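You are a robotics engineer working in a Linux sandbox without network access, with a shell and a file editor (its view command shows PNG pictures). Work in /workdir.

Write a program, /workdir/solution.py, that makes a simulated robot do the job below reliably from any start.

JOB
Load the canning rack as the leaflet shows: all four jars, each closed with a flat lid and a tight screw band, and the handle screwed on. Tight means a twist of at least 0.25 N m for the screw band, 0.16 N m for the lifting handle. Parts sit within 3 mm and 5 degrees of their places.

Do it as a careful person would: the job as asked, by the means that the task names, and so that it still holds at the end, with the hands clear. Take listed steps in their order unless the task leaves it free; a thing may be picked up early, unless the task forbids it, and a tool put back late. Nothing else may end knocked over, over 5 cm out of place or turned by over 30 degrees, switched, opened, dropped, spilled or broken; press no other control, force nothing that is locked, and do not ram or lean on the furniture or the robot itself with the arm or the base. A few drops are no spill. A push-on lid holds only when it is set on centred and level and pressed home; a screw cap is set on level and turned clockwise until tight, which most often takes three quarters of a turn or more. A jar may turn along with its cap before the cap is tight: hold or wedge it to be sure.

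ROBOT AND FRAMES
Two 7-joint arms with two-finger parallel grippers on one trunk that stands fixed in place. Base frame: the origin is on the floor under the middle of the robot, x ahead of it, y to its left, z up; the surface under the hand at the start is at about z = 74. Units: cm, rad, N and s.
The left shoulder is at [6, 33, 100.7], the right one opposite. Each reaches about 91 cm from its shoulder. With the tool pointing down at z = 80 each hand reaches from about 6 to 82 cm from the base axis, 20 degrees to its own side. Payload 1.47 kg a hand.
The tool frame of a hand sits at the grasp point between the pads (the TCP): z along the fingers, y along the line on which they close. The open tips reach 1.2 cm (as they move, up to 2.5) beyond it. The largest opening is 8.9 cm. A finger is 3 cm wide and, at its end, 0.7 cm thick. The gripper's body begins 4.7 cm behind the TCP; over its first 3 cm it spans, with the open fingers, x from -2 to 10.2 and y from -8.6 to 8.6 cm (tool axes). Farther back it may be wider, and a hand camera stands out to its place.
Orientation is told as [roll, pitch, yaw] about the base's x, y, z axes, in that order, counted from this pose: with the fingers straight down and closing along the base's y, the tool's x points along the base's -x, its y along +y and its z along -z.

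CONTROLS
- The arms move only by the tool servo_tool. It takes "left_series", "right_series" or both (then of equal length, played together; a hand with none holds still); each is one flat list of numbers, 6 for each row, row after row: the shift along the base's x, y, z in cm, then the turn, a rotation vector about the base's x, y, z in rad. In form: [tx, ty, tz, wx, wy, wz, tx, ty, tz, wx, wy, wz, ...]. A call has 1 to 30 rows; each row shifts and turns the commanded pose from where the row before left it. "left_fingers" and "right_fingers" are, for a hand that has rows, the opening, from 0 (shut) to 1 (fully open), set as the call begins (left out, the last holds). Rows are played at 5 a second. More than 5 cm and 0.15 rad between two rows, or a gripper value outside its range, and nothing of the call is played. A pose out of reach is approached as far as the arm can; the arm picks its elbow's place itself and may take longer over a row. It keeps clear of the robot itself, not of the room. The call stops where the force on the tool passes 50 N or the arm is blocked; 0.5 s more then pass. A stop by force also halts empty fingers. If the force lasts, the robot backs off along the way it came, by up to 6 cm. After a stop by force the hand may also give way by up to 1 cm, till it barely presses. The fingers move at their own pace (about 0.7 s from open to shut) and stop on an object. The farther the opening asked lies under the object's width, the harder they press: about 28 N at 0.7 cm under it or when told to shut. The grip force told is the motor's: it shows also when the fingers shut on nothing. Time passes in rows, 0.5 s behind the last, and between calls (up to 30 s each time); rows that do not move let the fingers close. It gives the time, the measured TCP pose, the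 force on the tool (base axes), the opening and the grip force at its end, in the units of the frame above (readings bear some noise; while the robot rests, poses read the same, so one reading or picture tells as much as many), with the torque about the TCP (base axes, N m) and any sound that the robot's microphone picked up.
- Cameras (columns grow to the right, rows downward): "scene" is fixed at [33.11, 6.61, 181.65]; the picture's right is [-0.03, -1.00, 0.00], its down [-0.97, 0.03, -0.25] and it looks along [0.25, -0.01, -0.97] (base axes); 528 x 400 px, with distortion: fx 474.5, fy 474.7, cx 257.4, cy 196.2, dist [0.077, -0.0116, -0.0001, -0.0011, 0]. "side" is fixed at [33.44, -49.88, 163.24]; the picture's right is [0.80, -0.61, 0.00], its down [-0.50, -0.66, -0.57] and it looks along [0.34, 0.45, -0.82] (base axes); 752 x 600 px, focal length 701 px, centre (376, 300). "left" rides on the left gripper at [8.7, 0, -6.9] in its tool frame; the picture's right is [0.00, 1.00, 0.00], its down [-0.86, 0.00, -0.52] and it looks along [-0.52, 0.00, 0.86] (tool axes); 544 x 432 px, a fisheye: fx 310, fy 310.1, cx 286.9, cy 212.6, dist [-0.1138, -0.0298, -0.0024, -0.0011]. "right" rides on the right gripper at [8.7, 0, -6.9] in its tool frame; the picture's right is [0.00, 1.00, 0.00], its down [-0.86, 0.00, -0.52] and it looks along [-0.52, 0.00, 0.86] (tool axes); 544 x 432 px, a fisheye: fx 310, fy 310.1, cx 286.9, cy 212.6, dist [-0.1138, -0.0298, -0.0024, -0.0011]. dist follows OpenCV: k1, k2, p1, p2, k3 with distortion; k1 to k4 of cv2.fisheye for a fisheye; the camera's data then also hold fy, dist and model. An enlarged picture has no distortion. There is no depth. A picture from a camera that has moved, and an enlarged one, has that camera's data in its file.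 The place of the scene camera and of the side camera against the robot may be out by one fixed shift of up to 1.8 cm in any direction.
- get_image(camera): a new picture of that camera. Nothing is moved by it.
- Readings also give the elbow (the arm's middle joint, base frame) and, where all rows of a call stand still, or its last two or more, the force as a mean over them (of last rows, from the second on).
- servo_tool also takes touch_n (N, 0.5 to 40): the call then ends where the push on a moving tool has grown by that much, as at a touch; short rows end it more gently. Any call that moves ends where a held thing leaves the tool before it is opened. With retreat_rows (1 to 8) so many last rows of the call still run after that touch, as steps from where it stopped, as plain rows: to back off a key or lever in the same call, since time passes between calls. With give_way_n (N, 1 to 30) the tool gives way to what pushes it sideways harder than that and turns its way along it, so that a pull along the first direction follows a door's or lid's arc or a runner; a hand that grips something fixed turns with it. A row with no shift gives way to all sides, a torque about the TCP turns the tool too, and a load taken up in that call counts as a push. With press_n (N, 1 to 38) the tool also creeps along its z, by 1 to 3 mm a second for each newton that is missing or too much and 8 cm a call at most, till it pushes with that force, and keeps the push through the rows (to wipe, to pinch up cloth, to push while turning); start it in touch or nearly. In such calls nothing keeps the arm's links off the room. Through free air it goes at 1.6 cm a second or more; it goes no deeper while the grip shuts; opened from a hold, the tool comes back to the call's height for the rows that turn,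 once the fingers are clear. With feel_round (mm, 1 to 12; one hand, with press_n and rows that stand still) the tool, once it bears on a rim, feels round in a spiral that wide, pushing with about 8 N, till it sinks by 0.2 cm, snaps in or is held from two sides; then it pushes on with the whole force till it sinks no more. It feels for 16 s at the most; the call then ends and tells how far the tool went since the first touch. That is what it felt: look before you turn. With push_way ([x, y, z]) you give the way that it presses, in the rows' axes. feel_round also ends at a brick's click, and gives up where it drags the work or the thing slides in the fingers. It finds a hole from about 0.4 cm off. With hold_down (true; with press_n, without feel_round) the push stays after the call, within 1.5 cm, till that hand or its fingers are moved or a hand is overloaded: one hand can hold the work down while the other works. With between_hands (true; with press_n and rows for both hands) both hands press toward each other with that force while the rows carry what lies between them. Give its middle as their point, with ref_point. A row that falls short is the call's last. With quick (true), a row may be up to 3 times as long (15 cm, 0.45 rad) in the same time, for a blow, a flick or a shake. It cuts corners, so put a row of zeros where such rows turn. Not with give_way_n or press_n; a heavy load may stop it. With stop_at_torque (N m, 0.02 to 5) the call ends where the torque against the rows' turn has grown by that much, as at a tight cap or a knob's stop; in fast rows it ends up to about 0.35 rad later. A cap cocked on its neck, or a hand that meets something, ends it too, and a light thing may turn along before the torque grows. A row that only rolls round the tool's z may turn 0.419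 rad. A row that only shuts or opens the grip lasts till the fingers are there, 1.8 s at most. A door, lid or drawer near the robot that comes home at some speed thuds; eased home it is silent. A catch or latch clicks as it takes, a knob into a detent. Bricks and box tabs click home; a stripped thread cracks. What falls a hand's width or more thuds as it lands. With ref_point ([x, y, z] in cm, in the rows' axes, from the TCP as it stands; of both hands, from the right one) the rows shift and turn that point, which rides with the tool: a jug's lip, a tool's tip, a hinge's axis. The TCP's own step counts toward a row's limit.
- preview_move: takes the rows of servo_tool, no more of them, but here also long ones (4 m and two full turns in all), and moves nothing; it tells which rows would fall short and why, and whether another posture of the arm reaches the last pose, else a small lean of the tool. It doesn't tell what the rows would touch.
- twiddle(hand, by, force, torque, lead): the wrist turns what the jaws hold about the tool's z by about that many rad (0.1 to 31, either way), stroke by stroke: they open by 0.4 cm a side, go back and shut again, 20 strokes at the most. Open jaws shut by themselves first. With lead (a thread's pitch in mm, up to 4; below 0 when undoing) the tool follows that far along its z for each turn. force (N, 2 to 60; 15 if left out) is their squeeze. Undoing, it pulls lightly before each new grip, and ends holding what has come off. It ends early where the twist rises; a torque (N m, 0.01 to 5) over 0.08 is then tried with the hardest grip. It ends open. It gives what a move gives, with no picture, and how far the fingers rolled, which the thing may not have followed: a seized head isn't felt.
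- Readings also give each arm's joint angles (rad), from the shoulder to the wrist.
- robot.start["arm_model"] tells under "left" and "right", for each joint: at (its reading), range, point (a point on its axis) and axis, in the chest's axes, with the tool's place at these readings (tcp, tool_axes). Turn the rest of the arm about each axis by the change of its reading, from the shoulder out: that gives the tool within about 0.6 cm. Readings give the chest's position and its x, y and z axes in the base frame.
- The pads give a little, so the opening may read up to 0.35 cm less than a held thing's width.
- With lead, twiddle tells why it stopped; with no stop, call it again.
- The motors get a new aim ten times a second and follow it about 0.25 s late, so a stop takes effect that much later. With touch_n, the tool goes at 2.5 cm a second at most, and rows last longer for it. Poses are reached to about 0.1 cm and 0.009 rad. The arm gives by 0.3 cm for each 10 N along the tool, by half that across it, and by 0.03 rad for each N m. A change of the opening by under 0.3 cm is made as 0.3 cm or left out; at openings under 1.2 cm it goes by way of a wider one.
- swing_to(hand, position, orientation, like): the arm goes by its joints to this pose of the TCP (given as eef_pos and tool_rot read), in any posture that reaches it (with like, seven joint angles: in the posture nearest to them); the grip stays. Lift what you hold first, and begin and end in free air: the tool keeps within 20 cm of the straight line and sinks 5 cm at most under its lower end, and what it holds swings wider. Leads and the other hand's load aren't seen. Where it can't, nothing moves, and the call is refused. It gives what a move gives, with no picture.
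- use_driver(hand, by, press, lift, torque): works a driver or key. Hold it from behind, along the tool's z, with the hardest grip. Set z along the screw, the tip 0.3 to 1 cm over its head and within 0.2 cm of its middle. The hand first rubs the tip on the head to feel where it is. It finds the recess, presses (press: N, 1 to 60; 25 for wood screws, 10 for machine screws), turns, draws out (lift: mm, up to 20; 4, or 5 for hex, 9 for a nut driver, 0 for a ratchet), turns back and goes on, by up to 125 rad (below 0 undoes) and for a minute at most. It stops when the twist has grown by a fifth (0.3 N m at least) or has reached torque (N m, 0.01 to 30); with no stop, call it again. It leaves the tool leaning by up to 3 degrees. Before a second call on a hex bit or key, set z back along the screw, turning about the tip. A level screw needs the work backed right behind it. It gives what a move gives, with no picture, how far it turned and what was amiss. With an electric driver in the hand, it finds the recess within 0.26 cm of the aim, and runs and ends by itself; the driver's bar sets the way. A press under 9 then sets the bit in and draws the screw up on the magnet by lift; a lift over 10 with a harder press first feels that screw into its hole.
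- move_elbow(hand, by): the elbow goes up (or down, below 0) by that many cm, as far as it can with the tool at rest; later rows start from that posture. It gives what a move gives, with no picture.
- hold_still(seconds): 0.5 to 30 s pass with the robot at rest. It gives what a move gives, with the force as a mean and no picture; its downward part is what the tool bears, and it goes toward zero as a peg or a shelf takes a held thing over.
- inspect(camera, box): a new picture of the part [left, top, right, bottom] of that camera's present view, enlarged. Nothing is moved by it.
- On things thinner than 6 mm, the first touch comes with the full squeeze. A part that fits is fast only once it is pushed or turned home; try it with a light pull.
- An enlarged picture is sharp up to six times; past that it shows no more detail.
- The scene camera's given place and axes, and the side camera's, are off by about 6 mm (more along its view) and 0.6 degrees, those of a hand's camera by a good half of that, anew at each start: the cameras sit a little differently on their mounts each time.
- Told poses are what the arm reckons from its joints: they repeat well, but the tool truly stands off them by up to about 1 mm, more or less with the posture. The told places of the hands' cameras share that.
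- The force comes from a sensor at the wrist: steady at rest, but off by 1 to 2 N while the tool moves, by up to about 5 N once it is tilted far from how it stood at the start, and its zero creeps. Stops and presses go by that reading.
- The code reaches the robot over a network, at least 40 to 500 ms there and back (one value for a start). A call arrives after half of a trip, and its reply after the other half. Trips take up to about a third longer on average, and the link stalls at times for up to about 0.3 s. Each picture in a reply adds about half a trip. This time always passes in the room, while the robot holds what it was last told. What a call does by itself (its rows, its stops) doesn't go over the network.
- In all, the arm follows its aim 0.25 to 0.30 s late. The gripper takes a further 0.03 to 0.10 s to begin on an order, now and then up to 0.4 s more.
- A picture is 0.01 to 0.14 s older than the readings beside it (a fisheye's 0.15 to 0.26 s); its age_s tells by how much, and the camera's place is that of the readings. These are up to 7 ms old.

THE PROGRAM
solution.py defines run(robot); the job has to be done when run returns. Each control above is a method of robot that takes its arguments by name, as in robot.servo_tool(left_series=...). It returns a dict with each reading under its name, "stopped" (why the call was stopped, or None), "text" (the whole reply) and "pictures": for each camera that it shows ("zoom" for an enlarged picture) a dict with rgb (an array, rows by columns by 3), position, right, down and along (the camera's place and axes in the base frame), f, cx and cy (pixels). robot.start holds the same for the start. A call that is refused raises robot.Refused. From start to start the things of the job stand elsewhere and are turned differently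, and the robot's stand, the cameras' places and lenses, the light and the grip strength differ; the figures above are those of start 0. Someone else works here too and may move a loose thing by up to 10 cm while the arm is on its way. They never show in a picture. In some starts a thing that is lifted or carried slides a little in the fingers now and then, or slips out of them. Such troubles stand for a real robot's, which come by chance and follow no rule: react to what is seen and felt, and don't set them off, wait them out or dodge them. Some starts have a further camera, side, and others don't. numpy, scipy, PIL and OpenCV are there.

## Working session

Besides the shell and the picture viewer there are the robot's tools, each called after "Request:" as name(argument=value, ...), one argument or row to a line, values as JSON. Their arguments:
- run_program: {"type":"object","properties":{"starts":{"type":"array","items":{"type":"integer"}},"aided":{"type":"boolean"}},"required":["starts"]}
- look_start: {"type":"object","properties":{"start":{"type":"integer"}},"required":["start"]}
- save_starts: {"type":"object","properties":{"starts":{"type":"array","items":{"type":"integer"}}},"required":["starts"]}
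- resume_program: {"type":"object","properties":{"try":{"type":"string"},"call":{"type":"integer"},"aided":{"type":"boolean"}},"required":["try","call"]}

Start 0 reads:
t: 0.0
left_eef_pos: [43.04, 16.93, 104.63]
left_tool_rot: [0.005, -0.002, 0.002]
left_ft_force: [0.0, 0.0, 0.0]
left_wrist_torque: [0.0, 0.0, 0.0]
left_finger_gap: 8.88
left_grip_force: 0.0
left_joint angles: [0.695, -0.265, -0.248, 2.079, -0.072, 1.319, -2.669]
left_elbow: [4.7, 35.79, 130.29]
right_eef_pos: [36.98, -12.86, 108.38]
right_tool_rot: [0.002, -0.002, 0.002]
right_ft_force: [0.0, 0.0, 0.0]
right_wrist_torque: [0.0, 0.0, 0.0]
right_finger_gap: 8.88
right_grip_force: 0.0
right_joint angles: [1.056, -0.403, -0.382, 2.07, -0.148, 1.449, -2.423]
right_elbow: [4.19, -40.09, 129.59]
chest position: [0.01, 0.0, 100.69]
chest axes: [[1.0, -0.0002, 0.0], [0.0002, 1.0, 0.0], [0.0, 0.0, 1.0]]
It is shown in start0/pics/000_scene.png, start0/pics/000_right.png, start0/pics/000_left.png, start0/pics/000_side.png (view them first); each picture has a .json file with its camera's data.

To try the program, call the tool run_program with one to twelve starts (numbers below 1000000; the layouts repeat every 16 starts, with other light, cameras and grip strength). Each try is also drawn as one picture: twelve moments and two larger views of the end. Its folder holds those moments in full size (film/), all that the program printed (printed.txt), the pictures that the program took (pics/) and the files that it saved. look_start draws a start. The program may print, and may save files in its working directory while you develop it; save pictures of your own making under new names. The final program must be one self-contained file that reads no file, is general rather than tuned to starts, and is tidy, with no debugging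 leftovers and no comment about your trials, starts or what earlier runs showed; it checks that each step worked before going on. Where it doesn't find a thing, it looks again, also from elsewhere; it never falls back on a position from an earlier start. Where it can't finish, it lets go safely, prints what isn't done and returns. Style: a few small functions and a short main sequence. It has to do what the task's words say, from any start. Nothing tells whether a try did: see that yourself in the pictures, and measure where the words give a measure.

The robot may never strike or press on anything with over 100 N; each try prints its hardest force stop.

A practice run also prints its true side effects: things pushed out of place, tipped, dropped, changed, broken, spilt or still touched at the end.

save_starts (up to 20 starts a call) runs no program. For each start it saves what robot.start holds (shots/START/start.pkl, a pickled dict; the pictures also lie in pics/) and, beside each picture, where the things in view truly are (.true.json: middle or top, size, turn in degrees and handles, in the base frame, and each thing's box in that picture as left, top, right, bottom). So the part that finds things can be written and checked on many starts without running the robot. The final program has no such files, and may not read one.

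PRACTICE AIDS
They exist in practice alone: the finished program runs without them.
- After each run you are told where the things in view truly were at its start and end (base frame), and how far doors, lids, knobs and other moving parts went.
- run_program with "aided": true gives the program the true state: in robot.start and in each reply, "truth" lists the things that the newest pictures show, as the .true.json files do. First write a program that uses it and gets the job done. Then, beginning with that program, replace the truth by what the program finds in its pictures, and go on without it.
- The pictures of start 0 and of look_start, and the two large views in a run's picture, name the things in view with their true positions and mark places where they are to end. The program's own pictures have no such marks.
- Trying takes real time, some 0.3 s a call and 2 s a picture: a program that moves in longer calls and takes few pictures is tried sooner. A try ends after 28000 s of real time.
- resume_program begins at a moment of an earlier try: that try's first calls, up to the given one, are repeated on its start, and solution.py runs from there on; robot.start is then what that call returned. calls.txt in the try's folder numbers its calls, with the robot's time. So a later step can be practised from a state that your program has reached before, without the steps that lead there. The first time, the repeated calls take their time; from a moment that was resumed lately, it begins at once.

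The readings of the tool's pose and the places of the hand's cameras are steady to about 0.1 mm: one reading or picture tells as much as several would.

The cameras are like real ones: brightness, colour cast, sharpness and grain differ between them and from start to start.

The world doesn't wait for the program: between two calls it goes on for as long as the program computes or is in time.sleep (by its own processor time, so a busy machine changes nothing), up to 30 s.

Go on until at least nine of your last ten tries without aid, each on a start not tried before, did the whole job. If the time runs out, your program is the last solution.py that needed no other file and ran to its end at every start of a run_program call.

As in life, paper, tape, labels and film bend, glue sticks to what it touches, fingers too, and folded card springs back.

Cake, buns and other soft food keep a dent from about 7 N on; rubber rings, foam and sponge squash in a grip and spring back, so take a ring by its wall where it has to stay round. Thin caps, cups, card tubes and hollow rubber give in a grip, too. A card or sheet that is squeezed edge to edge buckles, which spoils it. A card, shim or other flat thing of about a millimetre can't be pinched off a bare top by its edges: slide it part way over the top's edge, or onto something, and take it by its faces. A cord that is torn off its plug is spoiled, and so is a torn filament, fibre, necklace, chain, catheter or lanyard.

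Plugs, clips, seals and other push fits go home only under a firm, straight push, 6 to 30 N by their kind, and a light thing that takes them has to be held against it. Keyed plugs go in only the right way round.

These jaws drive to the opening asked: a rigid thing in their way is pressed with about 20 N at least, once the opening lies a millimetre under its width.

```bash
cd /workdir; ls -laR . | head -50; cat start0/pics/*.json; nproc; free -g; python3 -c "import cv2, scipy, numpy; print(cv2.__version__, scipy.__version__, numpy.__version__)"; pip list 2>/dev/null
```

```text
.:
total 16
drwxr-xr-x  4 agent agent 4096 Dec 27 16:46 .
drwxr-xr-x 22 root  root  4096 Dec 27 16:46 ..
drwxr-xr-x  2 agent agent 4096 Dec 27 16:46 pics
drwxr-xr-x  3 agent agent 4096 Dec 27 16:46 start0

./pics:
total 8
drwxr-xr-x 2 agent agent 4096 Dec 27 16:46 .
drwxr-xr-x 4 agent agent 4096 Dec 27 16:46 ..

./start0:
total 12
drwxr-xr-x 3 agent agent 4096 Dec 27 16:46 .
drwxr-xr-x 4 agent agent 4096 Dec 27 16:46 ..
drwxr-xr-x 2 agent agent 4096 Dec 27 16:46 pics

./start0/pics:
total 1700
drwxr-xr-x 2 agent agent   4096 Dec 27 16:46 .
drwxr-xr-x 3 agent agent   4096 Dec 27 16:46 ..
-rw-r--r-- 1 agent agent    272 Jan  1  1970 000_left.json
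-rw-r--r-- 1 agent agent 363441 Jan  1  1970 000_left.png
-rw-r--r-- 1 agent agent    273 Jan  1  1970 000_right.json
-rw-r--r-- 1 agent agent 368890 Jan  1  1970 000_right.png
-rw-r--r-- 1 agent agent    274 Jan  1  1970 000_scene.json
-rw-r--r-- 1 agent agent 342984 Jan  1  1970 000_scene.png
-rw-r--r-- 1 agent agent    196 Jan  1  1970 000_side.json
-rw-r--r-- 1 agent agent 633779 Jan  1  1970 000_side.png
{"position": [34.42, 16.91, 111.5], "right": [-0.0012, 1.0, 0.0055], "down": [0.8554, -0.0018, 0.5179], "along": [0.5179, 0.0053, -0.8554], "f": 310.0, "cx": 286.9, "cy": 212.6, "fy": 310.1, "dist": [-0.1138, -0.0298, -0.0024, -0.0011], "model": "fisheye", "age_s": 0.228}{"position": [28.33, -12.88, 115.37], "right": [-0.0013, 1.0, 0.0028], "down": [0.8559, -0.0004, 0.5172], "along": [0.5172, 0.003, -0.8558], "f": 310.0, "cx": 286.9, "cy": 212.6, "fy": 310.1, "dist": [-0.1138, -0.0298, -0.0024, -0.0011], "model": "fisheye", "age_s": 0.171}{"position": [33.11, 6.61, 181.65], "right": [-0.029, -0.9996, 0.0], "down": [-0.9675, 0.0281, -0.2513], "along": [0.2512, -0.0073, -0.9679], "f": 474.5, "cx": 257.4, "cy": 196.2, "fy": 474.7, "dist": [0.077, -0.0116, -0.0001, -0.0011, 0], "model": "radial", "age_s": 0.023}{"position": [33.44, -49.88, 163.24], "right": [0.7952, -0.6063, 0.0], "down": [-0.4996, -0.6552, -0.5666], "along": [0.3435, 0.4506, -0.824], "f": 700.7, "cx": 376.0, "cy": 300.0, "age_s": 0.044}2
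               total        used        free      shared  buff/cache   available
Mem:               3           0           3           0           0           3
Swap:              0           0           0
4.12.0 1.16.1 2.3.5
```

View /workdir/start0/pics/000_scene.png

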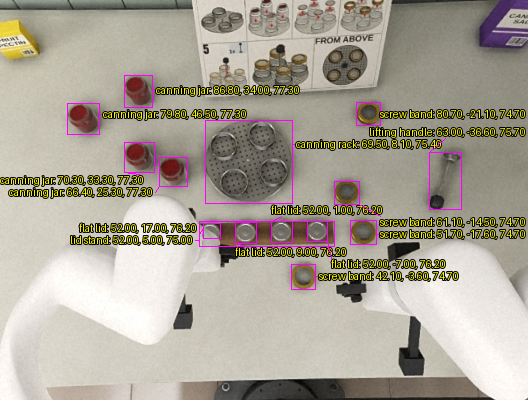

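View /workdir/start0/pics/000_side.png

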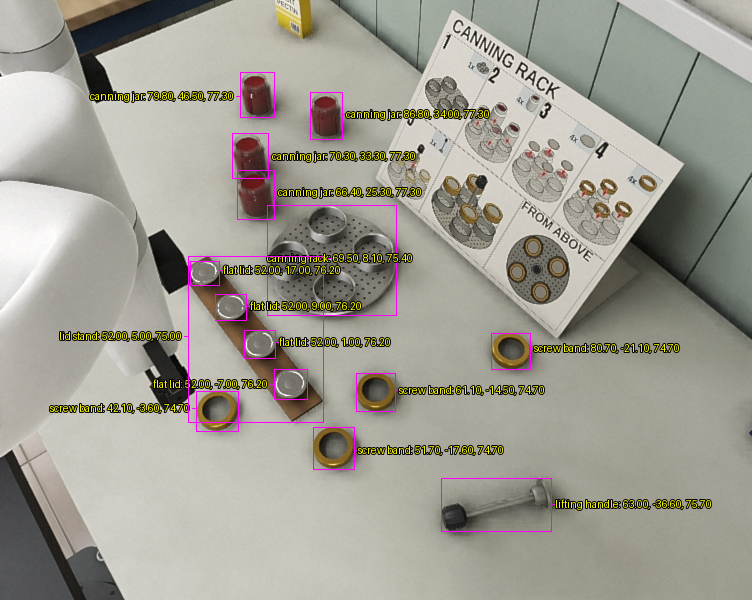

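View /workdir/start0/pics/000_left.png

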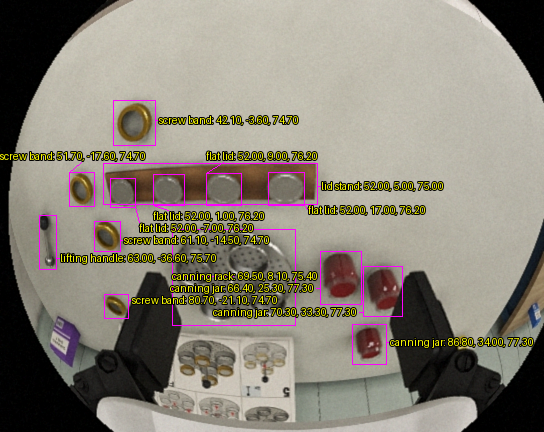

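View /workdir/start0/pics/000_right.png

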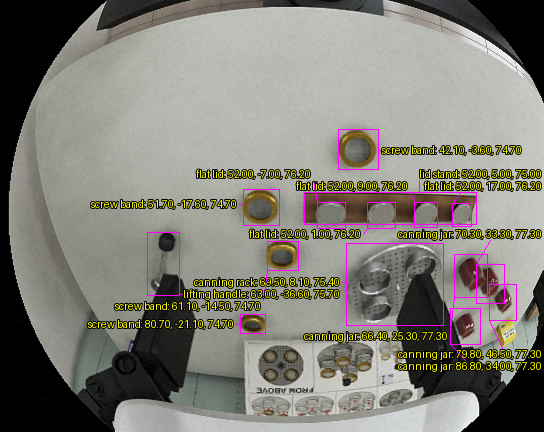

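Request:
save_starts(
  starts=[0,1,2,3,4,5,6,7,8,9,10,11,12,13,14,15],
)

```text
shots/0: start.pkl, pics/000_scene.true.json, pics/000_right.true.json, pics/000_left.true.json, pics/000_side.true.json
shots/1: start.pkl, pics/000_scene.true.json, pics/000_right.true.json, pics/000_left.true.json, pics/000_side.true.json
shots/2: start.pkl, pics/000_scene.true.json, pics/000_right.true.json, pics/000_left.true.json, pics/000_side.true.json
shots/3: start.pkl, pics/000_scene.true.json, pics/000_right.true.json, pics/000_left.true.json, pics/000_side.true.json
shots/4: start.pkl, pics/000_scene.true.json, pics/000_right.true.json, pics/000_left.true.json, pics/000_side.true.json
shots/5: start.pkl, pics/000_scene.true.json, pics/000_right.true.json, pics/000_left.true.json, pics/000_side.true.json
shots/6: start.pkl, pics/000_scene.true.json, pics/000_right.true.json, pics/000_left.true.json, pics/000_side.true.json
shots/7: start.pkl, pics/000_scene.true.json, pics/000_right.true.json, pics/000_left.true.json, pics/000_side.true.json
shots/8: start.pkl, pics/000_scene.true.json, pics/000_right.true.json, pics/000_left.true.json, pics/000_side.true.json
shots/9: start.pkl, pics/000_scene.true.json, pics/000_right.true.json, pics/000_left.true.json, pics/000_side.true.json
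shots/10: start.pkl, pics/000_scene.true.json, pics/000_right.true.json, pics/000_left.true.json, pics/000_side.true.json
shots/11: start.pkl, pics/000_scene.true.json, pics/000_right.true.json, pics/000_left.true.json, pics/000_side.true.json
shots/12: start.pkl, pics/000_scene.true.json, pics/000_right.true.json, pics/000_left.true.json, pics/000_side.true.json
shots/13: start.pkl, pics/000_scene.true.json, pics/000_right.true.json, pics/000_left.true.json, pics/000_side.true.json
shots/14: start.pkl, pics/000_scene.true.json, pics/000_right.true.json, pics/000_left.true.json, pics/000_side.true.json
shots/15: start.pkl, pics/000_scene.true.json, pics/000_right.true.json, pics/000_left.true.json, pics/000_side.true.json
```

```bash
cd /workdir; ls -R shots | head -40; cat shots/0/pics/*scene*.true.json
```

```text
shots:
0
1
10
11
12
13
14
15
2
3
4
5
6
7
8
9

shots/0:
pics
start.pkl

shots/0/pics:
000_left.json
000_left.png
000_left.true.json
000_right.json
000_right.png
000_right.true.json
000_scene.json
000_scene.png
000_scene.true.json
000_side.json
000_side.png
000_side.true.json

shots/1:
pics
start.pkl

{"time_s": 0.0, "things": [{"name": "canning rack", "centre": [69.5, 8.1, 75.4], "size": [20.4, 20.4, 2.9], "yaw": 105.0, "tilt": 0, "foot_top_z": [74.0, 76.9], "box": [205, 120, 292, 203]}, {"name": "canning jar", "centre": [70.3, 33.3, 77.3], "size": [5.6, 5.6, 6.6], "yaw": -16.0, "tilt": 0, "foot_top_z": [74.0, 80.6], "box": [124, 142, 154, 172]}, {"name": "flat lid", "centre": [52.0, 17.0, 76.2], "size": [4.5, 4.5, 0.4], "yaw": -90.0, "tilt": 0, "foot_top_z": [76.0, 76.4], "box": [203, 223, 220, 238]}, {"name": "canning jar", "centre": [66.4, 25.3, 77.3], "size": [5.6, 5.6, 6.6], "yaw": -177.0, "tilt": 0, "foot_top_z": [74.0, 80.6], "box": [159, 157, 187, 186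]}, {"name": "flat lid", "centre": [52.0, 9.0, 76.2], "size": [4.5, 4.5, 0.4], "yaw": -90.0, "tilt": 0, "foot_top_z": [76.0, 76.4], "box": [235, 222, 256, 243]}, {"name": "canning jar", "centre": [79.8, 46.5, 77.3], "size": [5.6, 5.6, 6.6], "yaw": 151.0, "tilt": 0, "foot_top_z": [74.0, 80.6], "box": [67, 103, 99, 134]}, {"name": "flat lid", "centre": [52.0, 1.0, 76.2], "size": [4.5, 4.5, 0.4], "yaw": -90.0, "tilt": 0, "foot_top_z": [76.0, 76.4], "box": [271, 221, 292, 242]}, {"name": "canning jar", "centre": [86.8, 34.0, 77.3], "size": [5.6, 5.6, 6.6], "yaw": 166.0, "tilt": 0, "foot_top_z": [74.0, 80.6], "box": [124, 75, 152, 107]}, {"name": "flat lid", "centre": [52.0, -7.0, 76.2], "size": [4.5, 4.5, 0.4], "yaw": -90.0, "tilt": 0, "foot_top_z": [76.0, 76.4], "box": [307, 221, 327, 241]}, {"name": "screw band", "centre": [61.1, -14.5, 74.7], "size": [5.4, 5.4, 1.4], "yaw": -176.0, "tilt": 0, "foot_top_z": [74.0, 75.4], "box": [334, 181, 359, 204]}, {"name": "screw band", "centre": [80.7, -21.1, 74.7], "size": [5.4, 5.4, 1.4], "yaw": -177.0, "tilt": 0, "foot_top_z": [74.0, 75.4], "box": [356, 102, 380, 125]}, {"name": "screw band", "centre": [42.1, -3.6, 74.7], "size": [5.4, 5.4, 1.4], "yaw": 98.0, "tilt": 0, "foot_top_z": [74.0, 75.4], "box": [291, 264, 315, 289]}, {"name": "screw band", "centre": [51.7, -17.6, 74.7], "size": [5.4, 5.4, 1.4], "yaw": 9.0, "tilt": 0, "foot_top_z": [74.0, 75.4], "box": [350, 220, 376, 244]}, {"name": "lifting handle", "centre": [63.0, -36.6, 75.7], "size": [3.8, 3.8, 13.3], "yaw": 157.0, "tilt": 92, "foot_top_z": [73.6, 77.8], "box": [429, 152, 461, 209]}, {"name": "lid stand", "centre": [52.0, 5.0, 75.0], "size": [32.0, 5.2, 2.0], "yaw": -90.0, "tilt": 0, "foot_top_z": [74.0, 76.0], "box": [199, 221, 334, 246]}]}
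```

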